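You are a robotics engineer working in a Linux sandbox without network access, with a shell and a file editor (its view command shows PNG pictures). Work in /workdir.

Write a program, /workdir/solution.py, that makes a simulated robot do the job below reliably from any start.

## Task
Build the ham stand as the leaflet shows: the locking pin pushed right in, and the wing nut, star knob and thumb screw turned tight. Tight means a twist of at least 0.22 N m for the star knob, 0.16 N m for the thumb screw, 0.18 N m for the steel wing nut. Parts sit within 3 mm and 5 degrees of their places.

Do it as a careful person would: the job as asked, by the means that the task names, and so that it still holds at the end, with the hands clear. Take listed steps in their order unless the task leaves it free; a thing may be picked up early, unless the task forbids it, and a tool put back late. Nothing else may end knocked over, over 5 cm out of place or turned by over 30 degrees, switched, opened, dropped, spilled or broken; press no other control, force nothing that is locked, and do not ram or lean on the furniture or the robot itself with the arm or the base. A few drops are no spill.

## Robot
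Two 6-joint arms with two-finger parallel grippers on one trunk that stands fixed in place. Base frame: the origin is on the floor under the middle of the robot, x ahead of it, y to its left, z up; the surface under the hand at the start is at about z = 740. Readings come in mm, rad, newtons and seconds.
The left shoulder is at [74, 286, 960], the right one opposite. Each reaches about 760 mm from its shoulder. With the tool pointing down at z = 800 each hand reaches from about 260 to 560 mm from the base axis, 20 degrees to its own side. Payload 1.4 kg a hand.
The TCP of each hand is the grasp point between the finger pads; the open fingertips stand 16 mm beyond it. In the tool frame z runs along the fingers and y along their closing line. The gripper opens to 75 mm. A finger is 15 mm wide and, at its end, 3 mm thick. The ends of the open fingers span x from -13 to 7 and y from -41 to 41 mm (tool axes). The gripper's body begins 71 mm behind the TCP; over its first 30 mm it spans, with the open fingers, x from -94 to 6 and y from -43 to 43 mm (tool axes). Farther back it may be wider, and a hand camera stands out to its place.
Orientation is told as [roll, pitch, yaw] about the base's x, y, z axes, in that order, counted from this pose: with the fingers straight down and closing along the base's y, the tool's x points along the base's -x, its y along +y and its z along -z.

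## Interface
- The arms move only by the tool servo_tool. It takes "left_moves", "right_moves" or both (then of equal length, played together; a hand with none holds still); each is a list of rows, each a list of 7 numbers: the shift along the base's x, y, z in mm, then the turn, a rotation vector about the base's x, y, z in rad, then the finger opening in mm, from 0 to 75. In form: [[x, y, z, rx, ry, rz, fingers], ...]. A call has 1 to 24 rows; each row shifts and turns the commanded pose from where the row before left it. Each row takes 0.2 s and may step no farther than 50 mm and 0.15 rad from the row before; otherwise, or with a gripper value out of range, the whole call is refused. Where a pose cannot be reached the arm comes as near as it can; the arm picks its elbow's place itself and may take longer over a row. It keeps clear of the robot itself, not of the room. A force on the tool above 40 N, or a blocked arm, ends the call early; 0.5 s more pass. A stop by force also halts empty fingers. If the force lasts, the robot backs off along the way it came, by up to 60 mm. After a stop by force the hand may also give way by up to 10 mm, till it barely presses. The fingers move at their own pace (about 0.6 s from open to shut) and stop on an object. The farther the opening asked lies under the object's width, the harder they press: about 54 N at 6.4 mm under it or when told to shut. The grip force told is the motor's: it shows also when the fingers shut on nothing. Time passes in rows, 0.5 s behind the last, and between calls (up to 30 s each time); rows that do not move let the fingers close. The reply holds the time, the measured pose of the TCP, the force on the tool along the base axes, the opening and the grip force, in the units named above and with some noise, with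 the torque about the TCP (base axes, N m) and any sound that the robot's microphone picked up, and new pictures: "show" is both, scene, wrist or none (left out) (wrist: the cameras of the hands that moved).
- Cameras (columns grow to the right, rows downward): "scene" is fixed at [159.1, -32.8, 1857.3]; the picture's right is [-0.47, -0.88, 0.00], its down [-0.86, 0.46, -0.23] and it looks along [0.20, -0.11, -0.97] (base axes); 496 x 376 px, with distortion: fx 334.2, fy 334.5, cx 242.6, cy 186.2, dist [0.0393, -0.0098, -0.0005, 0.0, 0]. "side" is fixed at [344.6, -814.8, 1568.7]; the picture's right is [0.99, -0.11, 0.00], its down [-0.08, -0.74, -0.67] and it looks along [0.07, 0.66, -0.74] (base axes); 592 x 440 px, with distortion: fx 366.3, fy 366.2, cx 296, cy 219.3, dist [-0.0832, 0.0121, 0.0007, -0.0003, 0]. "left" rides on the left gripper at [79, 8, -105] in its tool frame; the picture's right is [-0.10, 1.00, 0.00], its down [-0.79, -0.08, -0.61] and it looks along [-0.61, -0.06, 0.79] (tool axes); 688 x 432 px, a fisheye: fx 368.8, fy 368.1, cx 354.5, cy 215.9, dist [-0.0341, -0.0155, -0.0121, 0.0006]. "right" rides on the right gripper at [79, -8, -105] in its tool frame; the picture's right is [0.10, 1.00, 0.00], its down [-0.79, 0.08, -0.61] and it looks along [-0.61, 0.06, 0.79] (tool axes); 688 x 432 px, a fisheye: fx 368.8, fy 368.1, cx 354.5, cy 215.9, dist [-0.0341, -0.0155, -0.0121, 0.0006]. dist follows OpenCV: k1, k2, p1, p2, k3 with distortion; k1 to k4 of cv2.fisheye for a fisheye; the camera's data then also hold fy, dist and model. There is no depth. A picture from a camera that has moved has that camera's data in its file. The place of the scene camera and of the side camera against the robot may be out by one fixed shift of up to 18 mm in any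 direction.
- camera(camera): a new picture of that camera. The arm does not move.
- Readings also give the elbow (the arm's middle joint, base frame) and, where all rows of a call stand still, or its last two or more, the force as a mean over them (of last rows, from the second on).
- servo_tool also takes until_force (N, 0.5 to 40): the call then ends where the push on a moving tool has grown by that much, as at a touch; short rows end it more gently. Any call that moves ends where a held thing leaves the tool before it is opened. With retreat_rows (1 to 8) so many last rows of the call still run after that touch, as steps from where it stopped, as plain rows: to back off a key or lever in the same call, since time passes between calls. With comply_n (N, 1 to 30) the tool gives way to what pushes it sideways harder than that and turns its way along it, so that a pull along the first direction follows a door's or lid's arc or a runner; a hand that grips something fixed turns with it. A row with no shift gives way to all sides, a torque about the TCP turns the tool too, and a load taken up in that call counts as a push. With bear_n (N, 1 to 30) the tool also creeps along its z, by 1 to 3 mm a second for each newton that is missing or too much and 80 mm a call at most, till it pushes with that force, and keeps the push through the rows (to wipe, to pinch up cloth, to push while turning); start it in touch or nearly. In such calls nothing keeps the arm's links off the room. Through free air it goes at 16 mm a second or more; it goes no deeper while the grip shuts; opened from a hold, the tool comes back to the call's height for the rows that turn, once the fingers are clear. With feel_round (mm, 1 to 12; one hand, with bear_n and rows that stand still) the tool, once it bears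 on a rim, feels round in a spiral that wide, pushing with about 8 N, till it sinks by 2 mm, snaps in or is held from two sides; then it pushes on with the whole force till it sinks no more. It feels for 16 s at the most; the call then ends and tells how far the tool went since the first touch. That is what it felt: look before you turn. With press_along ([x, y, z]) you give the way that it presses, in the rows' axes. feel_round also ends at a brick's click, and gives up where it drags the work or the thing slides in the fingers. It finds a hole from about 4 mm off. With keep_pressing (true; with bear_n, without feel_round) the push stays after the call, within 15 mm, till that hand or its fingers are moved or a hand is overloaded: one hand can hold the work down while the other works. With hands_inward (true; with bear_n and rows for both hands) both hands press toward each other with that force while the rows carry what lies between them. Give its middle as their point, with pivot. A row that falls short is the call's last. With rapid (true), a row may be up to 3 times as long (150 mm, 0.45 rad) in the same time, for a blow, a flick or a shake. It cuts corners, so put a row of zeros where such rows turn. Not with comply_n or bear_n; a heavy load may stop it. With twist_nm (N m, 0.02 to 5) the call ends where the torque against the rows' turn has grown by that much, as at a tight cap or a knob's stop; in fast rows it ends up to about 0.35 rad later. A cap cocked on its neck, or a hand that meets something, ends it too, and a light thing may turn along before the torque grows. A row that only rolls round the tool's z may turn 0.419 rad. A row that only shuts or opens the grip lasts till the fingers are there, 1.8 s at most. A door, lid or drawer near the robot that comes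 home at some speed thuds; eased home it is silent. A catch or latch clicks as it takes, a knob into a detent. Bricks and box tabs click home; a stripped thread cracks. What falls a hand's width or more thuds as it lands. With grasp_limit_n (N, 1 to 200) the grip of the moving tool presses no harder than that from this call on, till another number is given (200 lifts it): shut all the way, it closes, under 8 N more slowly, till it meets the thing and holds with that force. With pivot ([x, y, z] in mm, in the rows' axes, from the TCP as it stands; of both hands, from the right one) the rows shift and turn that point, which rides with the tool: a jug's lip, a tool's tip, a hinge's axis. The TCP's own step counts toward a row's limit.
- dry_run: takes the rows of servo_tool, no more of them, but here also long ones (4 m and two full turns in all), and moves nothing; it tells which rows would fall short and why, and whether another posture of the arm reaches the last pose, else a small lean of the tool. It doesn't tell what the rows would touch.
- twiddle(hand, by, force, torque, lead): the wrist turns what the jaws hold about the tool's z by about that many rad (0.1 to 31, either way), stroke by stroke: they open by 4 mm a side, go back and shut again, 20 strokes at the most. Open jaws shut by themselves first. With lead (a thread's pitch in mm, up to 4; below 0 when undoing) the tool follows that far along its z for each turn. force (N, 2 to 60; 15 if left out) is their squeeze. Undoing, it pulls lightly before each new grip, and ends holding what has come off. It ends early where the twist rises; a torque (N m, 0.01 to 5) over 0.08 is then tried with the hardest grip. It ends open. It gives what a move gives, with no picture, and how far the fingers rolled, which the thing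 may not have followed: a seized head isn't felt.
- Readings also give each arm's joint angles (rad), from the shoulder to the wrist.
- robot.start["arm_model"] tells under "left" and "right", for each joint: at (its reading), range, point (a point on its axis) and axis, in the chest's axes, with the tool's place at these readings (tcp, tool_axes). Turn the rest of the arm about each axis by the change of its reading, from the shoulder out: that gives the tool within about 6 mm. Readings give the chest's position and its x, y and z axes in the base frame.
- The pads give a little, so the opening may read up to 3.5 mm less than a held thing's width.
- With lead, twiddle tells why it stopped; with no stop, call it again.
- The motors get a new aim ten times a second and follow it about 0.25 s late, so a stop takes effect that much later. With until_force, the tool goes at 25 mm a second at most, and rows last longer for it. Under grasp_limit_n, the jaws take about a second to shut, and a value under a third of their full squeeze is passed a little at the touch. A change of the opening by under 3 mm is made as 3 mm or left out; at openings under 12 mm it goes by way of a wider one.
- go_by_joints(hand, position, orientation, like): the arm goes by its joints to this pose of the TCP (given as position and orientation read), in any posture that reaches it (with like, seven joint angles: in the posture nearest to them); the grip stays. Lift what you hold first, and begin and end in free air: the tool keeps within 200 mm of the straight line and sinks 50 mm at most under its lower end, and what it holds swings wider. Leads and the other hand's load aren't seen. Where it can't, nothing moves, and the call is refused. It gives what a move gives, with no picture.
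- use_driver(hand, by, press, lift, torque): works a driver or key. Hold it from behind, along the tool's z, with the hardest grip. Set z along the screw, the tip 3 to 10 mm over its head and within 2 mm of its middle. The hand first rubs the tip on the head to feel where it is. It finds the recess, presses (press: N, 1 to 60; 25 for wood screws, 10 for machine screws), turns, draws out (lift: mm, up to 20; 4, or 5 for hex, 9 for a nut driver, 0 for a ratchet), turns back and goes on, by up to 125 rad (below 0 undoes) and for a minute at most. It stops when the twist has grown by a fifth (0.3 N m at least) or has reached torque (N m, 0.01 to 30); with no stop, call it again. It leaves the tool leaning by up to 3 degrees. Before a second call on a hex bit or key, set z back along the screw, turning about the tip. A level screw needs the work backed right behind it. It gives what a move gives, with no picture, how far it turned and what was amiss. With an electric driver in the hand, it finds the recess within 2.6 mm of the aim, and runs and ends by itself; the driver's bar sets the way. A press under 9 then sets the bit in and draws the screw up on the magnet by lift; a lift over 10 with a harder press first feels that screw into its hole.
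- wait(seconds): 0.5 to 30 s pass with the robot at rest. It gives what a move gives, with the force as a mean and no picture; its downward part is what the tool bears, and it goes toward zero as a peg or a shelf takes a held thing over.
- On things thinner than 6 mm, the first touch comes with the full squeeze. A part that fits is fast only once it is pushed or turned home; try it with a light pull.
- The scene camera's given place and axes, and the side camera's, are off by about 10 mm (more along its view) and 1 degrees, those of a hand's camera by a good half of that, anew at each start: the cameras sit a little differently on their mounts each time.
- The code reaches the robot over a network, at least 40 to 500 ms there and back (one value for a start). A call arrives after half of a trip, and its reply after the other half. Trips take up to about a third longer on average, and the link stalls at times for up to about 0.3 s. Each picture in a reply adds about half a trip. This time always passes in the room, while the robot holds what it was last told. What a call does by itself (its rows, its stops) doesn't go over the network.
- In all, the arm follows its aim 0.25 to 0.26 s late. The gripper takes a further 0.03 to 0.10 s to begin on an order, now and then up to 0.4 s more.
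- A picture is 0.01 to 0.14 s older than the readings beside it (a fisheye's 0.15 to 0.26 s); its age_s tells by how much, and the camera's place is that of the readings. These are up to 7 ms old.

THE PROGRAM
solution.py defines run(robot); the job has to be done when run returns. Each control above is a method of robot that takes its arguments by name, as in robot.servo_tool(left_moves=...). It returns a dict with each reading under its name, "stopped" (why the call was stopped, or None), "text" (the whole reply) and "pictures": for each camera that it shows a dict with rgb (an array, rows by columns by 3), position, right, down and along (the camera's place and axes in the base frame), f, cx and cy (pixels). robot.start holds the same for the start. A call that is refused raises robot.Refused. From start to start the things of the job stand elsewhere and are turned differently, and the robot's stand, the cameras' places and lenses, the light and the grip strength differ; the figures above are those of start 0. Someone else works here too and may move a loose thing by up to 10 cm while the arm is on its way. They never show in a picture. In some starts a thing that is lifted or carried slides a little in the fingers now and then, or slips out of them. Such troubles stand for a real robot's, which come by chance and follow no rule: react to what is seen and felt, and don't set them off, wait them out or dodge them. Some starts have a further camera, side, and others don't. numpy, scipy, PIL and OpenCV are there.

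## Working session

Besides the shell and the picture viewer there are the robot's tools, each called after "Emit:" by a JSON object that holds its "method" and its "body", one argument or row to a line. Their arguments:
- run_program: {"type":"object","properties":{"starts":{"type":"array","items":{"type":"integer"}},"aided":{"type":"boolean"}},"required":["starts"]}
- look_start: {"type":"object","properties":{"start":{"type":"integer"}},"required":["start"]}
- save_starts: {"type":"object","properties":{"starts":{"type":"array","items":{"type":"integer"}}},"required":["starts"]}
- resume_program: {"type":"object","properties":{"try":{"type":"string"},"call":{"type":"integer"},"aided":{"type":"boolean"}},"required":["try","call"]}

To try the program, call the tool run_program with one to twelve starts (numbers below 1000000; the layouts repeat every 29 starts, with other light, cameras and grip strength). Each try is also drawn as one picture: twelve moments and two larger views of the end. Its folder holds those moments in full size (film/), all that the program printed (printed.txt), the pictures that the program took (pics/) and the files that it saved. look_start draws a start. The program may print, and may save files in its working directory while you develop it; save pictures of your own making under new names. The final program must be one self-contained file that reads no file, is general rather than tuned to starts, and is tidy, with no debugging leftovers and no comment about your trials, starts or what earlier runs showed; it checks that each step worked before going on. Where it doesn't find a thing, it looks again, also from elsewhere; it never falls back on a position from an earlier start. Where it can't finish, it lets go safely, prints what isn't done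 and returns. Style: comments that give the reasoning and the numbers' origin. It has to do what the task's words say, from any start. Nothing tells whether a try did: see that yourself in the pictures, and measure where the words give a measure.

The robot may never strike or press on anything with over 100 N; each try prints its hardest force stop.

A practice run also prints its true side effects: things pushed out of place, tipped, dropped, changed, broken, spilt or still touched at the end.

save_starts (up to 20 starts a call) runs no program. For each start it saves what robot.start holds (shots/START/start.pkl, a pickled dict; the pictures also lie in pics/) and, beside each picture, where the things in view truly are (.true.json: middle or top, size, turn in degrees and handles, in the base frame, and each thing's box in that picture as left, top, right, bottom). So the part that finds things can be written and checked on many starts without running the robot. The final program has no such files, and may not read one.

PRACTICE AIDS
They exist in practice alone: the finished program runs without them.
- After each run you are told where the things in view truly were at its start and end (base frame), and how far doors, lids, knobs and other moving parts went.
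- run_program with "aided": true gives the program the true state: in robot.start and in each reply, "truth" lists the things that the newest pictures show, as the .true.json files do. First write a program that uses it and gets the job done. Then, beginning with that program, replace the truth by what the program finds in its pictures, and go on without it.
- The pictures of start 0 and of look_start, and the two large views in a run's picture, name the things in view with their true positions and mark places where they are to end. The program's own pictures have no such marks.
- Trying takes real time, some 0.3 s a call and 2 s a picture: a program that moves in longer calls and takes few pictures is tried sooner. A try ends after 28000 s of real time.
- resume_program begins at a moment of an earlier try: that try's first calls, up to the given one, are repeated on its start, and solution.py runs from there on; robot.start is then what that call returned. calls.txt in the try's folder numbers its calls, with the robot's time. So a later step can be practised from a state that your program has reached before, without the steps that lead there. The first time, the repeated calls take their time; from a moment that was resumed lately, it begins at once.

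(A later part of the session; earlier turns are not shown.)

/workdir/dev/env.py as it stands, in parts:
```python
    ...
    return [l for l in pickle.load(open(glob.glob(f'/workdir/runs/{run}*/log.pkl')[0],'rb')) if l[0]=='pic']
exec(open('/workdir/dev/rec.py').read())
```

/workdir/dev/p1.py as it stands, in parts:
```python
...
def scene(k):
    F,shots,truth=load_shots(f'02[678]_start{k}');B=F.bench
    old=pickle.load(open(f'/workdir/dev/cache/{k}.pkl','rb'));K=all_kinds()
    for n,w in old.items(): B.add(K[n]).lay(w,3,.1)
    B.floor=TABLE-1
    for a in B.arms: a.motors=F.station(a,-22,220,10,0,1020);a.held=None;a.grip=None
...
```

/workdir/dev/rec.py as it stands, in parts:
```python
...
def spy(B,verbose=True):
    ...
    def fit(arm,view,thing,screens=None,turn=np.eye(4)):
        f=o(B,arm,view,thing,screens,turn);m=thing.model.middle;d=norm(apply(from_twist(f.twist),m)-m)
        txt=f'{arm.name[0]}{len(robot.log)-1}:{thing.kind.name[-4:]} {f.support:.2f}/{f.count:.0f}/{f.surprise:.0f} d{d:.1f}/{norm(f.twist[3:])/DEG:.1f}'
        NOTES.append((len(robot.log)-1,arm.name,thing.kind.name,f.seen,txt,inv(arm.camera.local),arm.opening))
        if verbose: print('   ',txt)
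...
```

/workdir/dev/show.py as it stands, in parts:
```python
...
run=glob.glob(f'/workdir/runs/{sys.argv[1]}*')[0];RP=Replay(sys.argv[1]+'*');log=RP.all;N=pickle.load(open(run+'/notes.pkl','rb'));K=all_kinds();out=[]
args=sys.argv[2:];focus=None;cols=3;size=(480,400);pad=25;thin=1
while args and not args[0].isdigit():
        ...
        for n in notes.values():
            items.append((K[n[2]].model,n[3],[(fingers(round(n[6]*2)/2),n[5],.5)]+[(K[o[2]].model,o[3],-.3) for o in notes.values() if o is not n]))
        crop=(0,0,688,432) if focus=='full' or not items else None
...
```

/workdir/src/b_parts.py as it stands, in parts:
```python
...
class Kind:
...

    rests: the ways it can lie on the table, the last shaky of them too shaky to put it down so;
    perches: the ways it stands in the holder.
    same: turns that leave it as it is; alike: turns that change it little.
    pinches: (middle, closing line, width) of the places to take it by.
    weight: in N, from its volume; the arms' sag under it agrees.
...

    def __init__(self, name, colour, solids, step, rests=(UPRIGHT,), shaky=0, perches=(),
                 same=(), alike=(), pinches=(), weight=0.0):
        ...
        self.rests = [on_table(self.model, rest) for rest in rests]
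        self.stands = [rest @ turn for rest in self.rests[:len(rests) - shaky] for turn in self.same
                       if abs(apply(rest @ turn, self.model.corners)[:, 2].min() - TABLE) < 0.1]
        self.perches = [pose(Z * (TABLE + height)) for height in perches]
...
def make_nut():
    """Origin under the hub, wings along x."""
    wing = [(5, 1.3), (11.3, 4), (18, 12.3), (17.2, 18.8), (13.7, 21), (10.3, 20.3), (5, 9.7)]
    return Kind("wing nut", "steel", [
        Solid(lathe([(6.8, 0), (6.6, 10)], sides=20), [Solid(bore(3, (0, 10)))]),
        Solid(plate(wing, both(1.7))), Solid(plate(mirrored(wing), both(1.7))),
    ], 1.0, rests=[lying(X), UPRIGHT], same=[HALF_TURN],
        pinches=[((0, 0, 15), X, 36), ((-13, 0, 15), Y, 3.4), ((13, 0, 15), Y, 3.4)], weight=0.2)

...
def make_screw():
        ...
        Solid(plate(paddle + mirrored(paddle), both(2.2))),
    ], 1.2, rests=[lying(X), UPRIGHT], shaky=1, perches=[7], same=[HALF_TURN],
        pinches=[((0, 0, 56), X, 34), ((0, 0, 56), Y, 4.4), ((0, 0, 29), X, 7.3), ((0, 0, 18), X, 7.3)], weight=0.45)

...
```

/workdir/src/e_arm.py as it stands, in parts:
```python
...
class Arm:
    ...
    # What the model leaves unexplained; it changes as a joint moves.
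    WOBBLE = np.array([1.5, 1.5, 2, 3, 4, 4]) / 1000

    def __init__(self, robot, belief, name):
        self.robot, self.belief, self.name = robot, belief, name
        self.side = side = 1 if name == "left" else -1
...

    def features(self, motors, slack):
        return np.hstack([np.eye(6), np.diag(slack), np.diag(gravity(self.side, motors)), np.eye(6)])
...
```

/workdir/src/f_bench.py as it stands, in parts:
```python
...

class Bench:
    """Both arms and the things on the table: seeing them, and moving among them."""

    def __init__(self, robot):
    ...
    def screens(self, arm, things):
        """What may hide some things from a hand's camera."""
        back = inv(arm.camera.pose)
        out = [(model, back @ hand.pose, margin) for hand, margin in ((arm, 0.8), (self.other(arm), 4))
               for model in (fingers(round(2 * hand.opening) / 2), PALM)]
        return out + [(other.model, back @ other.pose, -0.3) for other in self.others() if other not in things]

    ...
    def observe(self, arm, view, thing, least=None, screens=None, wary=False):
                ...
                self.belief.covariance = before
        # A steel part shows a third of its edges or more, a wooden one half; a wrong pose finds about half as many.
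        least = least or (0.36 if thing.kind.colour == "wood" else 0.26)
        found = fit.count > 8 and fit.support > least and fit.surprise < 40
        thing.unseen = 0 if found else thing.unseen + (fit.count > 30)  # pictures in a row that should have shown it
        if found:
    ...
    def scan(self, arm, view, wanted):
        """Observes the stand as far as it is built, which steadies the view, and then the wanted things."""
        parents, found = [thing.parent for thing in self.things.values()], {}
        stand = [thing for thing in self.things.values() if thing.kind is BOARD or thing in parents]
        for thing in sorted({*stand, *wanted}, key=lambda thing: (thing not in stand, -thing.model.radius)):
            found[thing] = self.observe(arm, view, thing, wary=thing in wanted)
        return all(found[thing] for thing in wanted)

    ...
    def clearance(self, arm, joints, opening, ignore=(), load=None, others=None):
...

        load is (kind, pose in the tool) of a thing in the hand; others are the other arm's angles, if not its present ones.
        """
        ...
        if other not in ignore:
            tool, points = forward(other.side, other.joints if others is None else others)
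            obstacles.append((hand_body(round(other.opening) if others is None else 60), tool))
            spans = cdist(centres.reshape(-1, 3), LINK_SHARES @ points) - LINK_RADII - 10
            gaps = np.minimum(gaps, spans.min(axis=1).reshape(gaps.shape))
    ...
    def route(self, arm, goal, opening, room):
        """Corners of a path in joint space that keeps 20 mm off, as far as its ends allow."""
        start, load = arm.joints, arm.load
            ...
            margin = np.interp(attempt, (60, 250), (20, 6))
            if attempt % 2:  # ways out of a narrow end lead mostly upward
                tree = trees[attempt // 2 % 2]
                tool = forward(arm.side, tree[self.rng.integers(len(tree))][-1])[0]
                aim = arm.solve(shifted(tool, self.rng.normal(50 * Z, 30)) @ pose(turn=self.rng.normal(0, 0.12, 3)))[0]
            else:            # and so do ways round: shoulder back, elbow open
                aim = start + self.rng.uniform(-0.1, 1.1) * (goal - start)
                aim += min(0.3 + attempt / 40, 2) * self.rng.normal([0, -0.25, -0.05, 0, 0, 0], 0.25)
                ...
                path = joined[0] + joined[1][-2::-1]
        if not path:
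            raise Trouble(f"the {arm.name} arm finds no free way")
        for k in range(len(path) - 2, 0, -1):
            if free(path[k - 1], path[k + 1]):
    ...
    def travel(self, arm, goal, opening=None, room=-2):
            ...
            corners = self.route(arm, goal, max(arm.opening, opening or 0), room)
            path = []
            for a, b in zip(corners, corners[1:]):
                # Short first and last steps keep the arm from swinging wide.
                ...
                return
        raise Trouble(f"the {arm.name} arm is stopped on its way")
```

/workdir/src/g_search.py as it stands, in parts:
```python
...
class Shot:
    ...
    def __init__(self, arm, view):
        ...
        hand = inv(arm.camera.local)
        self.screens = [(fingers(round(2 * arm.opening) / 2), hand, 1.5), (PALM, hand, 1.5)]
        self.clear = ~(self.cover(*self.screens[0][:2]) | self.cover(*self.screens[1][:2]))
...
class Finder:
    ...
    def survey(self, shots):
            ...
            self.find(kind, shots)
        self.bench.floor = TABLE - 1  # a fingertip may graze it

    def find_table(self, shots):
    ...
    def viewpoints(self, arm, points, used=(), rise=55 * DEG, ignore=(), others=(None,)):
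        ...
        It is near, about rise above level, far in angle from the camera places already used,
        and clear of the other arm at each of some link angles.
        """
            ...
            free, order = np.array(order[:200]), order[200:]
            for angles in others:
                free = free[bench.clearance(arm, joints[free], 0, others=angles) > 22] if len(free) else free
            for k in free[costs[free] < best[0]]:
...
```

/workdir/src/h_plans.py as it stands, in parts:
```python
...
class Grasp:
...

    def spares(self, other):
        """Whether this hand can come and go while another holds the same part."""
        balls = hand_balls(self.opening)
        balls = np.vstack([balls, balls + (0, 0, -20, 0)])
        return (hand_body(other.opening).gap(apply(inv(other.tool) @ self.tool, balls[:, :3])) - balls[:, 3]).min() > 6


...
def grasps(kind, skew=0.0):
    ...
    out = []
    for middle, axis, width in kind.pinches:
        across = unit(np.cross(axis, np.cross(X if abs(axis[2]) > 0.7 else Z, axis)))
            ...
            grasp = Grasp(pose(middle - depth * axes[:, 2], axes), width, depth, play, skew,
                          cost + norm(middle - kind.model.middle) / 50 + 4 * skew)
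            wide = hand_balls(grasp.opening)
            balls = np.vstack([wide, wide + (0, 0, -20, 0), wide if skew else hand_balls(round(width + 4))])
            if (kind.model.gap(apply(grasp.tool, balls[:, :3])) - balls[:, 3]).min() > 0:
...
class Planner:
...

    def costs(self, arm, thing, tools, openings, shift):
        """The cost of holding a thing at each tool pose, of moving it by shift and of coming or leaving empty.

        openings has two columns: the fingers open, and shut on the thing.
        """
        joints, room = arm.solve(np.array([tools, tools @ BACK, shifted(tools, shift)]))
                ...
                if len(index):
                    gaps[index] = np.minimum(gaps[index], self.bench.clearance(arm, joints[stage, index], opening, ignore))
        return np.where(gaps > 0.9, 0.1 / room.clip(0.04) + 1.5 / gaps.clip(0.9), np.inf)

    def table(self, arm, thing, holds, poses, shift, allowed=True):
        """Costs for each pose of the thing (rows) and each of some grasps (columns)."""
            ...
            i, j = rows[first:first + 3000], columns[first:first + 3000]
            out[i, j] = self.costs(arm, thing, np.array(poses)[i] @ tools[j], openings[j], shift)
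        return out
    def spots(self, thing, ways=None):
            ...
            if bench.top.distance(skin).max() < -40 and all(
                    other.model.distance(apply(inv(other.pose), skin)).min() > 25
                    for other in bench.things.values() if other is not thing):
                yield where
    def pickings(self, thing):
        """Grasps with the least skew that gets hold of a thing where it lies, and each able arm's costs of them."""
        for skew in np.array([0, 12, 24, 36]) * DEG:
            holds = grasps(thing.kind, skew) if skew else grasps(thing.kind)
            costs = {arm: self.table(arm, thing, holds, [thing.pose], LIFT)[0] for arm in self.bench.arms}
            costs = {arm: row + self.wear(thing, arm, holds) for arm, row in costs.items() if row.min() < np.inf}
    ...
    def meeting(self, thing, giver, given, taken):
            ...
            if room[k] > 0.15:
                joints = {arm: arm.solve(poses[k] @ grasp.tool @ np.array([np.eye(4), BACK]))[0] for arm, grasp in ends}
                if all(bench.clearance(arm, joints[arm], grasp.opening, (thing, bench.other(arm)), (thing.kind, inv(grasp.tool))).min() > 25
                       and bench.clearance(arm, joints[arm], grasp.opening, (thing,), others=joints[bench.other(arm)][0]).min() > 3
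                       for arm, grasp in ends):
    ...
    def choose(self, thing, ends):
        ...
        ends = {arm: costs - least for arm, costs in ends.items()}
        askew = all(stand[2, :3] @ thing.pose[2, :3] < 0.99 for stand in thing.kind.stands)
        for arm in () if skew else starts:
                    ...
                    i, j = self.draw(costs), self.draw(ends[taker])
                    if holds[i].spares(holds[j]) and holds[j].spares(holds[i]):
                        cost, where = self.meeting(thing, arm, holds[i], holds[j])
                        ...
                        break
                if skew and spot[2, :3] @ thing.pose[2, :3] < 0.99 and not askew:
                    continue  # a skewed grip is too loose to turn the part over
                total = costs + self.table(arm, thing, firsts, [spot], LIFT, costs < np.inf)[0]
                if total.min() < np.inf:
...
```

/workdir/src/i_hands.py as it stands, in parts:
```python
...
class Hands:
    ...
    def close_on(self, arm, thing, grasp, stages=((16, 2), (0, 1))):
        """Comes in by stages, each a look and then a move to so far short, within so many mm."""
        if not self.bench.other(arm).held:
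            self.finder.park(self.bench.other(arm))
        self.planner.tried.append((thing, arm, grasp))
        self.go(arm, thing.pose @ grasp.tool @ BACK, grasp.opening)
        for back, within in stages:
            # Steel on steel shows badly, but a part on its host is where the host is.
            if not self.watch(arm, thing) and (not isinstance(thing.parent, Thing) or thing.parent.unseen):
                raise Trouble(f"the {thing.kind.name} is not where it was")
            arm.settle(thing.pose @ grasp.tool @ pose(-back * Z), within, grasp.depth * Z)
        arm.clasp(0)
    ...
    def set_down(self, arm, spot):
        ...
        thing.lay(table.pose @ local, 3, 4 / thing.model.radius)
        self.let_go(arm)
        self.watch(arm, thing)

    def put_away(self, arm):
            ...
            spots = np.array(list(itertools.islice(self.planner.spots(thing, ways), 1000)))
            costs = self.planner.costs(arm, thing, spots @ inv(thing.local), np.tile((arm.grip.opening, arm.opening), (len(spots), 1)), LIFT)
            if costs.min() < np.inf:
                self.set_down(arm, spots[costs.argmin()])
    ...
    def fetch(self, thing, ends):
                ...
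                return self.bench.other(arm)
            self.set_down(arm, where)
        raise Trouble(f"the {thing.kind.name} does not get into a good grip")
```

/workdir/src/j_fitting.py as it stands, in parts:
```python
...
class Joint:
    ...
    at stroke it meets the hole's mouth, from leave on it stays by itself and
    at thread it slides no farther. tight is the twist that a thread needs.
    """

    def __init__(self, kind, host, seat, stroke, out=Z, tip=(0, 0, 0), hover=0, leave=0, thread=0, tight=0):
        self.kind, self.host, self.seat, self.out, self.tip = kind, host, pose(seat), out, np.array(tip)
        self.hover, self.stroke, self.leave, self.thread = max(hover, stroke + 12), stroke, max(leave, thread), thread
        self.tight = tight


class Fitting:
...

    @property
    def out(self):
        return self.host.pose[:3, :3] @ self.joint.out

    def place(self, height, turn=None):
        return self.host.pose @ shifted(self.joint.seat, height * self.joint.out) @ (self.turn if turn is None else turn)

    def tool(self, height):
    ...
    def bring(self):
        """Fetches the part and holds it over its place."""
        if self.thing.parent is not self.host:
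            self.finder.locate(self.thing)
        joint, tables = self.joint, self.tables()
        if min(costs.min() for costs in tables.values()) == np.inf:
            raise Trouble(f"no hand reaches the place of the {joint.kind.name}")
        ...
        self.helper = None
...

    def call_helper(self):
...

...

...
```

```bash
cd /workdir && cat > /tmp/e1.py <<'EOF'
import sys; sys.path.insert(0,'/workdir/dev')
from ed import sub
# ---- fingers of the other hand
sub('src/e_arm.py','''    WOBBLE = np.array([1.5, 1.5, 2, 3, 4, 4]) / 1000
''','''    WOBBLE = np.array([1.5, 1.5, 2, 3, 4, 4]) / 1000
    # To the other hand's camera its fingers are one more thing to see; they show half of their edges.
    support, unseen, slopes_in = 0.42, 0, Frame.slopes_in
''')
sub('src/e_arm.py','''    def features(self, motors, slack):''','''    def nudge(self):
        self.shake(1, 2)

    def features(self, motors, slack):''')
sub('src/e_arm.py','''    @property
    def load(self):''','''    @property
    def model(self):
        return fingers(round(2 * self.opening) / 2)

    @property
    def load(self):''')
sub('src/d_belief.py','''    @property
    def doubt(self):''','''    @property
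    def support(self):
        """The share of its edges that a picture must show. Steel shows a third or more, wood half; a wrong pose finds half as many."""
        return 0.36 if self.kind.colour == "wood" else 0.26

    @property
    def doubt(self):''')
sub('src/f_bench.py','''        back = inv(arm.camera.pose)
        out = [(model, back @ hand.pose, margin) for hand, margin in ((arm, 0.8), (self.other(arm), 4))
               for model in (fingers(round(2 * hand.opening) / 2), PALM)]
''','''        back = inv(arm.camera.pose)
        out = [(model, back @ hand.pose, margin) for hand, margin in ((arm, 0.8), (self.other(arm), 2.5))
               for model in (hand.model, PALM)[hand in things:]]
''')
sub('src/f_bench.py','''        # A steel part shows a third of its edges or more, a wooden one half; a wrong pose finds about half as many.
        least = least or (0.36 if thing.kind.colour == "wood" else 0.26)
        found = fit.count > 8 and fit.support > least and fit.surprise < 40
''','''        found = fit.count > 8 and fit.support > (least or thing.support) and fit.surprise < 40
''')
sub('src/f_bench.py','''        """Observes the stand as far as it is built, which steadies the view, and then the wanted things."""
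''','''        """Observes what steadies the view, the stand as far as it is built and the other hand if that is near, and then the wanted things."""
''')
sub('src/f_bench.py','''        for thing in sorted({*stand, *wanted}, key=lambda thing: (thing not in stand, -thing.model.radius)):
            found[thing] = self.observe(arm, view, thing, wary=thing in wanted)
''','''        hands = [hand for hand in self.arms if hand is not arm and apart(hand.pose, arm.camera.pose)[0] < 330]
        for thing in sorted({*stand, *hands, *wanted}, key=lambda thing: (thing not in stand, thing not in hands, -thing.model.radius)):
            found[thing] = self.observe(arm, view, thing, wary=thing in (*wanted, *hands))
''')
sub('src/g_search.py','''self.screens = [(fingers(round(2 * arm.opening) / 2), hand, 1.5), (PALM, hand, 1.5)]''','''self.screens = [(arm.model, hand, 1.5), (PALM, hand, 1.5)]''')
sub('src/i_hands.py','''        if not self.bench.other(arm).held:
            self.finder.park(self.bench.other(arm))
        self.planner.tried.append((thing, arm, grasp))
        self.go(arm, thing.pose @ grasp.tool @ BACK, grasp.opening)
        for back, within in stages:
            # Steel on steel shows badly, but a part on its host is where the host is.
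            if not self.watch(arm, thing) and (not isinstance(thing.parent, Thing) or thing.parent.unseen):
                raise Trouble(f"the {thing.kind.name} is not where it was")
''','''        other = self.bench.other(arm)
        if not other.held:
            self.finder.park(other)
        self.planner.tried.append((thing, arm, grasp))
        self.go(arm, thing.pose @ grasp.tool @ BACK, grasp.opening)
        for back, within in stages:
            seen = self.watch(arm, thing)
            if other.held is thing:
                self.watch(other)
            # A small part may show badly, but on its host or in the other hand it is where they are.
            if not seen and (thing.parent is self.bench.table or (thing.parent.unseen and (arm.unseen or not other.held))):
                raise Trouble(f"the {thing.kind.name} is not where it was")
''')
# ---- turn count
sub('src/k_threads.py','''            turn = -heading((inv(self.after(0)) @ arm.pose @ inv(grip))[:3, 0])
''','''            turn = 1.5 + wrap(-heading((inv(self.after(0)) @ arm.pose @ inv(grip))[:3, 0]) - 1.5)
''')
# ---- clearance with the other hand's opening
sub('src/f_bench.py','''others are the other arm's angles, if not its present ones.''','''others are the other arm's angles and opening, if not its present ones.''')
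sub('src/f_bench.py','''            tool, points = forward(other.side, other.joints if others is None else others)
            obstacles.append((hand_body(round(other.opening) if others is None else 60), tool))
''','''            angles, width = others or (other.joints, other.opening)
            tool, points = forward(other.side, angles)
            obstacles.append((hand_body(round(width)), tool))
''')
sub('src/g_search.py','''        and clear of the other arm at each of some link angles.''','''        and clear of the other arm at each of some link angles and openings.''')
sub('src/g_search.py','''            for angles in others:
                free = free[bench.clearance(arm, joints[free], 0, others=angles) > 22] if len(free) else free''','''            for posture in others:
                free = free[bench.clearance(arm, joints[free], 0, others=posture) > 22] if len(free) else free''')
sub('src/j_fitting.py','''others = None, self.arm.solve(self.tool(joint.thread))[0]''','''others = None, (self.arm.solve(self.tool(joint.thread))[0], self.arm.grip.opening)''')
sub('dev/rec.py','''        txt=f'{arm.name[0]}{len(robot.log)-1}:{thing.kind.name[-4:]} ''','''        nm=f'fing{round(2*thing.opening)/2}' if isinstance(thing,Arm) else thing.kind.name
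        txt=f'{arm.name[0]}{len(robot.log)-1}:{"fing" if isinstance(thing,Arm) else nm[-4:]} ''')
sub('dev/rec.py','''arm.name,thing.kind.name,f.seen''','''arm.name,nm,f.seen''')
sub('dev/show.py','''args=sys.argv[2:];''','''MM=lambda n: fingers(float(n[4:])) if n.startswith('fing') else K[n].model
args=sys.argv[2:];''')
sub('dev/show.py','''items.append((K[n[2]].model,n[3],[(fingers(round(n[6]*2)/2),n[5],.5)]+[(K[o[2]].model,o[3],-.3)''','''items.append((MM(n[2]),n[3],[(fingers(round(n[6]*2)/2),n[5],.5)]+[(MM(o[2]),o[3],-.3)''')
EOF
python /tmp/e1.py; cat dev/tools.py | cut -c1-200; grep -n "Thing\b" src/*.py | head -20
```

```text
import glob,pickle,json,sys,time,os
np.set_printoptions(precision=3,suppress=True,linewidth=200)
def overlay(view,items,z=2,crop=None,pad=15,gam=0.75,flip=True,size=None,label='',thin=1):
    """items: (model, seen, others)"""
    P=[Edges(view,m,s,o,2).pixels[::thin] for m,s,o in items]
    A=np.vstack(P+[np.zeros((0,2))])
    if crop is None:
        if len(A)==0: crop=(0,0,688,432)
        else: crop=(*np.maximum(A.min(0)-pad,0).astype(int),*np.minimum(A.max(0)+pad,view.size).astype(int))
    x0,y0,x1,y1=crop
    if size: z=min(size[0]/(x1-x0),size[1]/(y1-y0))
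    m=cv2.resize(view.rgb[y0:y1,x0:x1],None,fx=z,fy=z,interpolation=cv2.INTER_CUBIC)
    m=(255*(m/255.)**gam).astype(np.uint8)
    for k,p in enumerate(P):
        for u,v in (p-[x0,y0]+0.5)*z-0.5:
            cv2.circle(m,(int(u*8),int(v*8)),5,[(255,0,0),(0,0,255),(255,0,255),(0,255,255),(255,255,0)][k%5],-1,cv2.LINE_AA,3)
    if flip: m=np.ascontiguousarray(m[::-1,::-1])
    cv2.putText(m,str(label),(3,14),0,0.5,(255,255,0))
    return m
def rectify(view,S,xr,yr,z=8,grid=5,label=''):
    "plane z=0 of the frame S (in camera)"
    u,v=np.meshgrid(np.arange(xr[0],xr[1],1/z),np.arange(yr[1],yr[0],-1/z))
    px=view.project(apply(S,np.dstack([u,v,0*u]))).astype(np.float32)
    m=cv2.remap(view.rgb,px[...,0],px[...,1],cv2.INTER_CUBIC);m=(255*(m/255.)**.7).astype(np.uint8)
    for x in range(int(np.ceil(xr[0]/grid))*grid,xr[1],grid):
        for y in range(int(np.ceil(yr[0]/grid))*grid,yr[1],grid):
            cv2.circle(m,(int((x-xr[0])*z),int((yr[1]-y)*z)),1,(255,0,0) if x==0 or y==0 else (0,0,255),-1)
    cv2.putText(m,str(label),(3,14),0,0.5,(255,255,0));return m
src/d_belief.py:78:class Thing(Frame):
src/d_belief.py:105:        elif isinstance(self.parent, Thing):
src/d_belief.py:112:        if isinstance(self.parent, Thing):
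src/f_bench.py:29:            self.things[kind] = Thing(self.table, kind)
```

```bash
cd /workdir && cat > /tmp/e2.py <<'EOF'
import sys; sys.path.insert(0,'/workdir/dev')
from ed import sub
sub('src/b_parts.py','''    pinches: (middle, closing line, width) of the places to take it by.''','''    pinches: (middle, closing line, width) of the places to take it by, then any points that the pads must cover.''')
sub('src/b_parts.py','''    """Origin under the hub, wings along x."""
    wing = [(5, 1.3), (11.3, 4), (18, 12.3), (17.2, 18.8), (13.7, 21), (10.3, 20.3), (5, 9.7)]
''','''    """Origin under the hub, wings along x. On its side it rolls at a touch, by 17 degrees, till one wing is down."""
    wing = [(5, 1.3), (11.3, 4), (18, 12.3), (17.2, 18.8), (13.7, 21), (10.3, 20.3), (5, 9.7)]
    rolls = [yawed(side * 17 * DEG) for side in (-1, 1)]
    pinches = [((0, 0, 15), X, 36), ((-13, 0, 15), Y, 3.4), ((13, 0, 15), Y, 3.4), ((0, 0, 6.5), Y, 13.6)]
    pinches += [((0, 0, 13.5), roll[:3, 0], 35.4, (18, 0, 13.5), (-18, 0, 13.5)) for roll in rolls]
''')
sub('src/b_parts.py','''    ], 1.0, rests=[lying(X), UPRIGHT], same=[HALF_TURN],
        pinches=[((0, 0, 15), X, 36), ((-13, 0, 15), Y, 3.4), ((13, 0, 15), Y, 3.4)], weight=0.2)''','''    ], 1.0, rests=[lying(X), UPRIGHT, *(lying(X) @ roll for roll in rolls)], shaky=2, same=[HALF_TURN], pinches=pinches, weight=0.2)''')
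sub('src/b_parts.py','''((0, 0, 29), X, 7.3), ((0, 0, 18), X, 7.3)], weight=0.45)''','''((0, 0, 29), X, 7.3), ((0, 0, 18), X, 7.3), ((0, 0, 32.5), Z, 65)],
        weight=0.45)''')
sub('src/h_plans.py','''    for middle, axis, width in kind.pinches:''','''    for middle, axis, width, *tips in kind.pinches:''')
sub('src/h_plans.py','''                          cost + norm(middle - kind.model.middle) / 50 + 4 * skew)
            wide = hand_balls(grasp.opening)
''','''                          cost + norm(middle - kind.model.middle) / 50 + 4 * skew + 0.5 * len(tips))
            x, _, z = apply(inv(grasp.tool), np.reshape(tips, (-1, 3))).T
            if (np.min([16 - z, 7 - x, x - np.interp(-z, -FINGER_Z, FINGER_BACK)], axis=0) < 1.2).any():
                continue
            wide = hand_balls(grasp.opening)
''')
sub('src/h_plans.py','''    def spares(self, other):
        """Whether this hand can come and go while another holds the same part."""
        balls = hand_balls(self.opening)
        balls = np.vstack([balls, balls + (0, 0, -20, 0)])
        return (hand_body(other.opening).gap(apply(inv(other.tool) @ self.tool, balls[:, :3])) - balls[:, 3]).min() > 6
''','''    def room(self, other):
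        """The gap that this hand keeps as it comes, shuts, opens and goes, while another holds the same part."""
        wide, shut = hand_balls(self.opening), hand_balls(round(self.width))
        balls = np.vstack([wide, wide + (0, 0, -8, 0), wide + (0, 0, -20, 0), shut, (wide + shut) / 2])
        return (hand_body(round(other.width)).gap(apply(inv(other.tool) @ self.tool, balls[:, :3])) - balls[:, 3]).min()
''')
sub('src/g_search.py','''self.bench.floor = TABLE - 1  # a fingertip may graze it''','''self.bench.floor = FLOOR''')
sub('src/g_search.py','''            self.bench.floor = TABLE - 1
''','''            self.bench.floor = FLOOR
''')
sub('src/f_bench.py','''

class Bench:''','''FLOOR = TABLE - 2  # a fingertip may bear on the table


class Bench:''')
sub('dev/p1.py','B.floor=TABLE-1','B.floor=FLOOR')
EOF
python /tmp/e2.py; cat > dev/y1.py <<'EOF'
from env import *
G=grasps(NUT)
from collections import Counter
print(Counter((g.width,g.depth) for g in G))
def ang(g): return round(np.degrees(np.arctan2(-g.tool[1,2] if abs(g.tool[0,1])>.5 else -g.tool[0,2],-g.tool[2,2])))
# pick from each rest: allowed by the floor
for name,rest in zip(('level','up','r-','r+'),NUT.rests):
    ok=[g for g in G if (lambda b:(apply(rest@g.tool,b[:,:3])[:,2]-b[:,3]).min())(hand_balls(g.opening))>FLOOR+.9]
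    print(name,{k:sorted({ang(g) for g in ok if (g.width,g.depth)==k}) for k in sorted({(g.width,g.depth) for g in ok}) if name!='up'})
    if name=='up': continue
    # hand-over partners
    best=[]
    for g in ok:
        t=[(min(g.room(h),h.room(g)),h.width,h.depth,ang(h)) for h in G if h.width<20 and abs(ang(h))<50]
        best.append((g.width,g.depth,ang(g),int(g.tool[0,1]>0),[ (round(float(m[0]),1),*m[1:]) for m in (max(x for x in t if x[1]==w) for w in (3.4,13.6))]))
    for b in best[::max(1,len(best)//14)]: print('   ',b)
    if name=='r-': break
EOF
OMP_NUM_THREADS=1 python dev/y1.py | cut -c1-600
```

```text
Counter({(35.4, 5): 192, (35.4, 9): 192, (3.4, 12): 116, (3.4, 9): 106, (36, 5): 96, (36, 9): 96, (36, 12): 96, (13.6, 5): 96, (13.6, 9): 96, (13.6, 12): 96, (35.4, 12): 56, (3.4, 5): 46})
level {(36, 9): [60, 68, 75, 83, 90, 98, 105, 113, 120], (36, 12): [45, 53, 60, 68, 75, 83, 90, 98, 105, 113, 120, 128, 135]}
    (36, 9, 98, 1, [(-1.8, 3.4, 12, 30), (-2.6, 13.6, 9, 15)])
    (36, 9, 83, 1, [(-3.7, 3.4, 12, 45), (-5.5, 13.6, 12, -15)])
    (36, 9, 68, 1, [(-3.7, 3.4, 12, 45), (-8.1, 13.6, 12, -45)])
    (36, 9, 120, 0, [(-0.9, 3.4, 12, 45), (3.7, 13.6, 12, 22)])
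    (36, 9, 105, 0, [(-0.9, 3.4, 12, 45), (2.6, 13.6, 9, 22)])
    (36, 9, 90, 0, [(-0.9, 3.4, 12, 45), (2.5, 13.6, 9, -23)])
    (36, 12, 135, 1, [(-0.6, 3.4, 12, -45), (2.9, 13.6, 9, -23)])
    (36, 12, 120, 1, [(-0.8, 3.4, 12, 45), (2.3, 13.6, 12, 22)])
    (36, 12, 105, 1, [(-1.0, 3.4, 12, -45), (-0.6, 13.6, 9, 22)])
    (36, 12, 90, 1, [(-2.1, 3.4, 9, -7), (-2.5, 13.6, 9, 15)])
    (36, 12, 75, 1, [(-3.0, 3.4, 12, -45), (-7.7, 13.6, 9, 45)])
    (36, 12, 60, 1, [(-4.4, 3.4, 12, 45), (-16.3, 13.6, 12, 45)])
    (36, 12, 113, 0, [(-0.8, 3.4, 12, 45), (3.8, 13.6, 12, 22)])
    (36, 12, 98, 0, [(-0.9, 3.4, 12, 45), (2.8, 13.6, 9, -23)])
    (36, 12, 83, 0, [(-0.9, 3.4, 12, 45), (2.4, 13.6, 12, 22)])
    (36, 12, 68, 0, [(-0.8, 3.4, 12, 45), (0.3, 13.6, 9, 22)])
    (36, 12, 53, 0, [(-2.5, 3.4, 12, 7), (-5.4, 13.6, 12, 7)])
up {}
r- {(35.4, 9): [59, 67, 74, 82, 90, 98, 106, 113, 121]}
    (35.4, 9, 98, 1, [(-1.4, 3.4, 9, 0), (-2.3, 13.6, 12, -15)])
    (35.4, 9, 90, 1, [(-1.8, 3.4, 12, 0), (-3.1, 13.6, 9, -15)])
    (35.4, 9, 82, 1, [(-2.1, 3.4, 12, 15), (-4.5, 13.6, 12, -7)])
    (35.4, 9, 74, 1, [(-2.5, 3.4, 12, 22), (-5.6, 13.6, 12, 45)])
    (35.4, 9, 67, 1, [(-3.1, 3.4, 12, 45), (-6.2, 13.6, 12, 45)])
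    (35.4, 9, 59, 1, [(-3.1, 3.4, 12, 45), (-9.7, 13.6, 12, 45)])
    (35.4, 9, 121, 0, [(-1.4, 3.4, 12, 38), (1.8, 13.6, 12, 22)])
    (35.4, 9, 113, 0, [(-1.4, 3.4, 12, 30), (1.2, 13.6, 12, 22)])
    (35.4, 9, 106, 0, [(-1.4, 3.4, 12, 30), (1.1, 13.6, 12, -23)])
    (35.4, 9, 98, 0, [(-1.3, 3.4, 12, -15), (1.1, 13.6, 12, -23)])
    (35.4, 9, 90, 0, [(-1.0, 3.4, 12, -7), (0.9, 13.6, 12, -23)])
    (35.4, 9, 82, 0, [(-1.0, 3.4, 12, -7), (-0.2, 13.6, 12, 15)])
```

```bash
cd /workdir && cat > /tmp/e3.py <<'EOF'
import sys; sys.path.insert(0,'/workdir/dev')
from ed import sub
sub('src/b_parts.py','''    rests: the ways it can lie on the table, the last shaky of them too shaky to put it down so;
    perches: the ways it stands in the holder.''','''    rests: the ways it can lie on the table; stands: the ways to put it down, if these are others;
    perches: the ways it stands in the holder.''')
sub('src/b_parts.py','rests=(UPRIGHT,), shaky=0, perches=(),','rests=(UPRIGHT,), stands=(), perches=(),')
sub('src/b_parts.py','''        self.stands = [rest @ turn for rest in self.rests[:len(rests) - shaky] for turn in self.same
                       if abs(apply(rest @ turn, self.model.corners)[:, 2].min() - TABLE) < 0.1]''','''        self.stands = [on_table(self.model, stand @ turn) for stand in stands or rests for turn in self.same]''')
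sub('src/b_parts.py','''    """Origin under the hub, wings along x. On its side it rolls at a touch, by 17 degrees, till one wing is down."""
''','''    """Origin under the hub, wings along x.

    On its side it rolls at a touch, by 17 degrees, till one wing is down. Set on the rim of its base it rights itself.
    """
''')
sub('src/b_parts.py',''', ((13, 0, 15), Y, 3.4), ((0, 0, 6.5), Y, 13.6)]''',''', ((13, 0, 15), Y, 3.4)]''')
sub('src/b_parts.py','''for roll in rolls)], shaky=2, same=[HALF_TURN], pinches=pinches, weight=0.2)''','''for roll in rolls)], stands=[lying(X), UPRIGHT, lying(X, 16)],
        same=[HALF_TURN], pinches=pinches, weight=0.2)''')
sub('src/b_parts.py','rests=[lying(X), UPRIGHT], shaky=1, perches=[7]','rests=[lying(X), UPRIGHT], stands=[lying(X)], perches=[7]')
sub('src/h_plans.py','''                    if holds[i].spares(holds[j]) and holds[j].spares(holds[i]):''','''                    if holds[i].room(holds[j]) > 6 and holds[j].room(holds[i]) > 6:''')
sub('src/h_plans.py','''                joints = {arm: arm.solve(poses[k] @ grasp.tool @ np.array([np.eye(4), BACK]))[0] for arm, grasp in ends}
''','''                joints = {arm: arm.solve(poses[k] @ grasp.tool @ np.array([np.eye(4), BACK]))[0] for arm, grasp in ends}
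                others = {bench.other(arm): (joints[arm][0], grasp.width) for arm, grasp in ends}
''')
sub('src/h_plans.py','others=joints[bench.other(arm)][0]).min() > 3','others=others[arm]).min() > 5')
sub('src/h_plans.py','thing.pose[2, :3] < 0.99 for stand','thing.pose[2, :3] < 0.9 for stand')
sub('src/h_plans.py','thing.pose[2, :3] < 0.99 and not askew','thing.pose[2, :3] < 0.9 and not askew')
sub('src/h_plans.py','''skin)).min() > 25
''','''skin)).min() > (45 if kind.small else 25)
''')
# lenient second pass
sub('src/h_plans.py','''    def costs(self, arm, thing, tools, openings, shift):''','''    def costs(self, arm, thing, tools, openings, shift, give=0):''')
sub('src/h_plans.py','''        openings has two columns: the fingers open, and shut on the thing.
''','''        openings has two columns: the fingers open, and shut on the thing. The hand may brush other things by give mm.
''')
sub('src/h_plans.py','''joints[stage, index], opening, ignore))''','''joints[stage, index], opening, ignore) + give)''')
sub('src/h_plans.py','''    def table(self, arm, thing, holds, poses, shift, allowed=True):''','''    def table(self, arm, thing, holds, poses, shift, allowed=True, give=0):''')
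sub('src/h_plans.py','''@ tools[j], openings[j], shift)''','''@ tools[j], openings[j], shift, give)''')
sub('src/h_plans.py','''        for skew in np.array([0, 12, 24, 36]) * DEG:
''','''        for give, skew in itertools.product((0, 2.5), np.array([0, 12, 24, 36]) * DEG):
''')
sub('src/h_plans.py','''[thing.pose], LIFT)[0] for arm in self.bench.arms}''','''[thing.pose], LIFT, give=give)[0] + 4 * give for arm in self.bench.arms}''')
sub('src/h_plans.py','''firsts, [spot], LIFT, costs < np.inf)[0]''','''firsts, [spot], LIFT, costs < np.inf, 1)[0]''')
# hands
sub('src/i_hands.py','''        self.let_go(arm)
        self.watch(arm, thing)
''','''        self.let_go(arm)
''')
sub('src/i_hands.py','''            self.set_down(arm, where)
''','''            self.set_down(arm, where)
            self.finder.locate(thing)
''')
sub('src/i_hands.py','''            costs = self.planner.costs(arm, thing, spots @ inv(thing.local), np.tile((arm.grip.opening, arm.opening), (len(spots), 1)), LIFT)
''','''            openings = np.tile((arm.grip.opening, arm.opening), (len(spots), 1))
            costs = self.planner.costs(arm, thing, spots @ inv(thing.local), openings, LIFT, 3)
''')
# inspect / stands
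sub('src/j_fitting.py','''                return True
        return False

    def stands(self):''','''                return True
        if len(shots) < 2:
            raise Trouble(f"no camera gets at the {thing.kind.name}")
        return False

    def stands(self):''')
sub('src/j_fitting.py','''            shots += self.finder.close_looks(apply(thing.pose, self.joint.kind.skin), 2, (thing,), 35 * DEG, shots)

''','''            shots += self.finder.close_looks(apply(thing.pose, self.joint.kind.skin), 2, (thing,), 35 * DEG, shots)
            if not shots:
                continue

''')
sub('src/j_fitting.py','''        if self.thing.parent is not self.host:
            self.finder.locate(self.thing)
''','''        try:
            if self.thing.parent is not self.host:
                self.finder.locate(self.thing)
        except Trouble:
            if self.arm:  # if it is nowhere on the table, the next attempt looks on its host again
                self.thing.put(self.host, self.place(self.joint.leave), np.ones(6) / 10)
                self.thing.lost = False
            raise
''')
sub('src/j_fitting.py','''    at thread it slides no farther. tight is the twist that a thread needs.
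''','''    at thread it slides no farther. tight is the twist that a thread needs.
    Seen farther than astray beside its place, the part is not on its host.
''')
sub('src/j_fitting.py','''leave=0, thread=0, tight=0):''','''leave=0, thread=0, tight=0, astray=4.5):''')
sub('src/j_fitting.py','''        self.tight = tight
''','''        self.tight, self.astray = tight, astray
''')
sub('src/j_fitting.py','''and aside < 4.5:''','''and aside < self.joint.astray:''')
sub('src/j_fitting.py','''or aside > 4.5:''','''or aside > self.joint.astray:''')
sub('src/j_fitting.py','''                if self.offset()[0] < lowest + 2.2:
                    return
                caught += self.offset()[0] > height - 2
        if self.offset()[0] > enough:
''','''                if self.offset()[0] < lowest + 2.2:
                    break
                caught += self.offset()[0] > height - 2
        if self.offset()[0] > enough or self.offset()[1] > self.joint.astray + 0.7:
''')
sub('src/l_job.py','thread=6, tight=0.18)','thread=6, tight=0.18, astray=2.8)')
sub('src/l_job.py','TRIES = 7','TRIES = 10')
EOF
python /tmp/e3.py; cat > dev/y2.py <<'EOF'
from env import *
for k in all_kinds().values(): print(k.name,len(k.stands),[s[2,:4].round(2).tolist() for s in k.stands][:6])
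EOF
OMP_NUM_THREADS=1 python dev/y2.py | cut -c1-300; grep -n "" runs/066_start40/log.txt | sed -n '/ck placed4/,$p' | cut -c1-200 | head -20
```

```text
board 0 []
spiked rest 1 [[0.0, 0.0, 1.0, 740.0]]
wing nut 6 [[0.0, 1.0, 0.0, 746.8], [0.0, -1.0, 0.0, 746.8], [0.0, 0.0, 1.0, 740.0], [0.0, 0.0, 1.0, 740.0], [0.0, 0.28, 0.96, 741.87], [0.0, -0.28, 0.96, 741.87]]
upright 6 [[0.0, 0.0, 1.0, 740.0], [0.0, 0.0, 1.0, 740.0], [0.0, 1.0, 0.0, 755.0], [0.0, -1.0, 0.0, 755.0], [-1.0, 0.0, 0.0, 755.0], [1.0, 0.0, 0.0, 755.0]]
locking pin 4 [[0.0, 0.0, 1.0, 750.6], [-1.0, 0.0, 0.0, 750.6], [-0.0, 0.0, -1.0, 750.6], [1.0, 0.0, -0.0, 750.6]]
wooden arm 2 [[0.0, 0.0, 1.0, 740.0], [0.0, 0.0, -1.0, 760.0]]
star knob 6 [[0.0, 0.0, 1.0, 740.0], [0.0, 0.0, 1.0, 740.0], [0.0, 0.0, 1.0, 740.0], [0.0, 0.0, 1.0, 740.0], [0.0, 0.0, 1.0, 740.0], [0.0, 0.0, 1.0, 740.0]]
hoof ring 2 [[-1.0, 0.0, 0.0, 751.0], [1.0, 0.0, 0.0, 751.0]]
thumb screw 2 [[0.0, 1.0, 0.0, 748.1], [0.0, -1.0, 0.0, 748.1]]
holder 1 [[0.0, 0.0, 1.0, 740.0]]
leaflet 1 [[0.0, 0.0, 1.0, 740.0]]
98:[681] t=1827 wooden arm in board [108.  -1. 183.] yaw 0 tilt 177 foot [909.0, 936.0] == ck placed4 call 681
99:inspect wooden arm 0 0 [-0.2  0.2] wooden arm in board [108.  -1. 183.] yaw 0 tilt 177 foot [909.0, 936.0]
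100:inspect wooden arm 0 0 [-0.2  0.2] wooden arm in board [108.  -1. 183.] yaw 0 tilt 177 foot [909.0, 936.0]
101:inspect wooden arm 0 0 [-0.2  0.2] wooden arm in board [108.  -1. 183.] yaw 0 tilt 177 foot [909.0, 936.0]
102:[681] TROUBLE the wooden arm is not home attempt < persist
103:== ck trouble0 call 681
104:A step has failed: the wooden arm is not home.
105:confirm board 2 2 [283.5  19.5]
106:[771] TROUBLE the wooden arm is not found locate < bring < fit < attempt < persist
107:== ck trouble1 call 771
108:A step has failed: the wooden arm is not found.
109:confirm board 2 2 [304.2 -21. ]
110:[856] TROUBLE the wooden arm is not found locate < bring < fit < attempt < persist
111:== ck trouble2 call 856
112:A step has failed: the wooden arm is not found.
113:confirm board 2 2 [272.9  15.1]
114:[939] TROUBLE the wooden arm is not found locate < bring < fit < attempt < persist
115:== ck trouble3 call 939
116:A step has failed: the wooden arm is not found.
117:GIVING UP 4 attempts in a row have failed
```

```bash
cd /workdir && cat > dev/y3.py <<'EOF'
from env import *
import env
R=Replay('066_start40');J=load('/workdir/runs/066_start40/ck_placed4.pkl',R);B=J.bench;F=J.finder
for a in B.arms:
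    print(a.name,a.joints.round(2),a.pose[:3,3].round(),a.opening,B.clearance(a,a.joints[None],a.opening), a.solve(a.pose)[1])
    goal=F.station(a,-22,220,10,0,1020)
    for s in range(5):
        t=time.process_time()
        try: p=B.route(a,goal,a.opening,-2);print('  ok',len(p),round(time.process_time()-t,1))
        except Trouble as e: print('  ',e,round(time.process_time()-t,1))
EOF
OMP_NUM_THREADS=1 python dev/y3.py
```

```text
left [ 0.36  0.97  1.69 -1.11  0.38 -1.57] [554. -35. 923.] 36.3 [4.113] 0.21236414307424312
   the left arm finds no free way 3.5
  ok 3 3.6
   the left arm finds no free way 3.8
   the left arm finds no free way 3.8
   the left arm finds no free way 3.7
right [0.56 0.57 1.14 0.86 2.1  0.02] [ 523. -107. 1003.] 0.0 [54.281] 0.6545217951164524
  ok 2 0.0
  ok 2 0.0
  ok 2 0.0
  ok 2 0.0
  ok 2 0.0
```

```bash
cd /workdir && cat > dev/y3.py <<'EOF'
from env import *
import env
R=Replay('066_start40');J=load('/workdir/runs/066_start40/ck_placed4.pkl',R);B=J.bench;F=J.finder
a=B.left;goal=F.station(a,-22,220,10,0,1020)
js=np.linspace(a.joints,goal,25);print(B.clearance(a,js,a.opening).round());print(B.clearance(a,js,a.opening,(B.right,)).round())
for t in B.things.values(): print(t.kind.name,t.middle.round(),B.clearance(a,a.joints[None],a.opening,(t,)))
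def test(n=8):
    ok=0;t=time.process_time()
    for s in range(n):
        try: p=B.route(a,goal,a.opening,-2);ok+=1
        except Trouble as e: pass
    print('ok',ok,'of',n,round((time.process_time()-t)/n,1))
test()
B.right.motors=F.station(B.right,-22,220,10,0,1020);test()
EOF
OMP_NUM_THREADS=1 python dev/y3.py
```

```text
[  4.  -2.   7.  24.  98. 107. 111. 103. 105. 114. 121. 112. 119. 120. 118. 115. 112. 108. 104. 100.  95.  89.  81.  77.  70.]
[  4.  -2.   7.  24.  98. 107. 111. 103. 105. 114. 121. 112. 119. 120. 118. 115. 112. 108. 104. 100.  95.  89.  81.  77.  70.]
spiked rest [551. 143. 788.] [4.113]
board [552.  28. 773.] [4.113]
wing nut [551.  96. 776.] [4.113]
upright [ 553. -123.  856.] [4.113]
locking pin [ 534. -122.  783.] [4.113]
wooden arm [553. -81. 921.] [39.454]
star knob [ 520. -288.  752.] [4.113]
hoof ring [626. 377. 819.] [4.113]
thumb screw [418. 186. 748.] [4.113]
leaflet [795.  26. 878.] [4.113]
holder [627. 382. 762.] [4.113]
ok 1 of 8 3.8
ok 1 of 8 3.2
```

```bash
cd /workdir && cat > /tmp/e4.py <<'EOF'
import sys; sys.path.insert(0,'/workdir/dev')
from ed import sub
sub('src/f_bench.py','''            if attempt % 2:  # ways out of a narrow end lead mostly upward
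                tree = trees[attempt // 2 % 2]
                tool = forward(arm.side, tree[self.rng.integers(len(tree))][-1])[0]
                aim = arm.solve(shifted(tool, self.rng.normal(50 * Z, 30)) @ pose(turn=self.rng.normal(0, 0.12, 3)))[0]
            else:            # and so do ways round: shoulder back, elbow open
''','''            if attempt % 2:  # the way out of a narrow end is the step that gains most room, and leads mostly upward
                tree = trees[attempt // 2 % 2]
                node = tree[self.rng.integers(len(tree))][-1]
                aim = arm.solve(shifted(forward(arm.side, node)[0], self.rng.normal(50 * Z, 30)) @ pose(turn=self.rng.normal(0, 0.12, 3)))[0]
                if attempt % 3 == 0:
                    steps = self.rng.normal(0, 8, (20, 6)) / lever
                    gaps = self.clearance(arm, np.vstack([node + share * steps for share in (0.4, 1, 2)]), opening, load=load)
                    aim = node + 2 * steps[gaps.reshape(3, -1).clip(max=30).prod(axis=0, where=gaps.reshape(3, -1) > -99).argmax()]
            else:            # and so do ways round: shoulder back, elbow open
''')
sub('src/f_bench.py','''aim = node + 2 * steps[gaps.reshape(3, -1).clip(max=30).prod(axis=0, where=gaps.reshape(3, -1) > -99).argmax()]''','''aim = node + 2 * steps[((3, 2, 1) @ gaps.reshape(3, -1).clip(max=30)).argmax()]''')
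sub('src/f_bench.py','''        if not path:
            raise Trouble(f"the {arm.name} arm finds no free way")
        for k in range(len(path) - 2, 0, -1):''','''        for k in range(len(path or ()) - 2, 0, -1):''')
sub('src/f_bench.py','''keeps 20 mm off, as far as its ends allow."""''','''keeps 20 mm off, as far as its ends allow; None if it finds none."""''')
sub('src/f_bench.py','''            path = []
            for a, b in zip(corners, corners[1:]):''','''            if not corners:
                note('no way', arm.name)
                self.back_off(arm)
                continue
            path = []
            for a, b in zip(corners, corners[1:]):''')
sub('src/f_bench.py','''raise Trouble(f"the {arm.name} arm is stopped on its way")''','''raise Trouble(f"the {arm.name} arm finds no free way")''')
sub('dev/y3.py','''try: p=B.route(a,goal,a.opening,-2);ok+=1''','''try: p=B.route(a,goal,a.opening,-2);ok+=bool(p)''')
EOF
python /tmp/e4.py; OMP_NUM_THREADS=1 python dev/y3.py | tail -2;  OMP_NUM_THREADS=1 python dev/p1.py 5 10 4 8 18 26 27 28 | cut -c1-330
```

```text
ok 8 of 8 3.5
ok 8 of 8 3.5
5 11s 3s 
10 19s 2s 
4 10s 2s 
8 1s 6s 
18 2s 13s NEAR
26 1s 14s G 14 0.9 right
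27 9s 2s NEAR
28 10s 5s 
prepare spiked rest 1.3
prepare wing nut 1.2
prepare upright 0.3
prepare locking pin 0.6
prepare wooden arm 0.8
prepare star knob 0.5
prepare hoof ring 0.8
prepare thumb screw 1.6
swing options [(np.float64(1.8), 0)]
prepare spiked rest 1.3
prepare wing nut 1.2
prepare upright 0.4
prepare locking pin 0.6
prepare wooden arm 0.9
prepare star knob 0.5
prepare hoof ring 0.8
prepare thumb screw 6.2
swing options [(np.float64(1.8), 0)]
prepare spiked rest 1.0
prepare wing nut 1.2
prepare upright 0.3
prepare locking pin 0.6
prepare wooden arm 0.8
prepare star knob 0.5
prepare hoof ring 0.8
prepare thumb screw 5.5
swing options [(np.float64(3.4), 0), (np.float64(3.8), 8), (np.float64(7.6), -8), (np.float64(3.9), 14), (np.float64(inf), -14), (np.float64(12.6), -20)]
prepare spiked rest 1.2
prepare wing nut 1.2
prepare upright 0.3
prepare locking pin 0.6
prepare wooden arm 0.7
prepare star knob 0.5
prepare hoof ring 0.8
prepare thumb screw 7.5
swing options [(np.float64(2.5), 0)]
prepare spiked rest 1.0
prepare wing nut 1.2
prepare upright 1.7
prepare locking pin 0.6
prepare wooden arm 0.7
prepare star knob 0.5
prepare hoof ring 0.8
prepare thumb screw 4.3
swing options [(np.float64(1.8), 0)]
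prepare spiked rest 1.0
prepare wing nut 1.2
prepare upright 0.3
prepare locking pin 0.7
prepare wooden arm 0.9
prepare star knob 0.5
prepare hoof ring 0.8
prepare thumb screw 1.5
swing options [(np.float64(9.8), 0), (np.float64(11.5), 8)]
prepare spiked rest 1.0
prepare wing nut 1.2
prepare upright 0.3
prepare locking pin 0.6
prepare wooden arm 0.8
prepare star knob 0.5
prepare hoof ring 0.8
prepare thumb screw 1.3
swing options [(np.float64(6.0), 0), (np.float64(4.3), 8), (np.float64(12.4), -8), (np.float64(4.0), 14), (np.float64(13.7), -14), (np.float64(inf), -20)]
prepare spiked rest 1.3
prepare wing nut 4.4
prepare upright 0.4
prepare locking pin 0.7
prepare wooden arm 1.0
prepare star knob 0.5
prepare hoof ring 0.8
prepare thumb screw 1.4
swing options [(np.float64(10.9), 0), (np.float64(inf), -8)]
```

```bash
cd /workdir && cat dev/x2.py; grep -n "leg thumb" runs/06[56]_start*/log.txt | cut -c1-120; python dev/x2.py 065_start4 thumb | cut -c1-150 | head -20
```

```text
# x2.py RUN name a b: changes of a thing's truth
from env import *
for run in sorted(glob.glob(f'/workdir/runs/{sys.argv[1]}/rec.pkl')):
    log=pickle.load(open(run,'rb'));last=None;out=[]
    a,b=(int(sys.argv[3]),int(sys.argv[4])) if len(sys.argv)>3 else (0,10**9)
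    for i,(n,kw,r) in enumerate(log[:b]):
        for t in r.get('truth',[]):
            if sys.argv[2] in t['name'] and i>=a:
                v=np.r_[t['centre'],t['yaw'],t['tilt']]
                if last is None or abs(v-last).max()>1.5: out.append(f"{i}:{v[0]:.0f},{v[1]:.0f},{v[2]:.0f} y{v[3]:.0f} t{v[4]:.0f} f{t['foot_top_z'][0]:.0f}-{t['foot_top_z'][1]:.0f}");last=v
    print(run[14:-8],' | '.join(out))
runs/065_start11/log.txt:174:leg thumb screw 4.0 left w 34 skew 0.0 direct
runs/065_start14/log.txt:162:leg thumb screw 4.8 left w 7.3 skew 0.0 handover
runs/065_start17/log.txt:205:leg thumb screw 4.8 left w 7.3 skew 0.0 handover
runs/065_start17/log.txt:252:leg thumb screw 1.2 right w 4.4 skew 0.0 direct
runs/065_start17/log.txt:322:leg thumb screw 2.0 right w 4.4 skew 0.0 direct
runs/065_start4/log.txt:184:leg thumb screw 7.4 left w 7.3 skew 0.42 spot
runs/065_start4/log.txt:185:leg thumb screw 3.9 right w 34 skew 0.0 direct
runs/066_start44/log.txt:214:leg thumb screw 4.4 left w 34 skew 0.0 direct
runs/066_start46/log.txt:174:leg thumb screw 4.5 left w 7.3 skew 0.0 handover
runs/066_start51/log.txt:168:leg thumb screw 2.6 left w 34 skew 0.0 direct
065_start4 0:642,63,748 y29 t90 f740-756 | 1604:645,63,748 y53 t88 f733-762 | 1605:643,64,789 y53 t88 f775-803 | 1606:641,65,788 y53 t88 f774-802 | 16
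```

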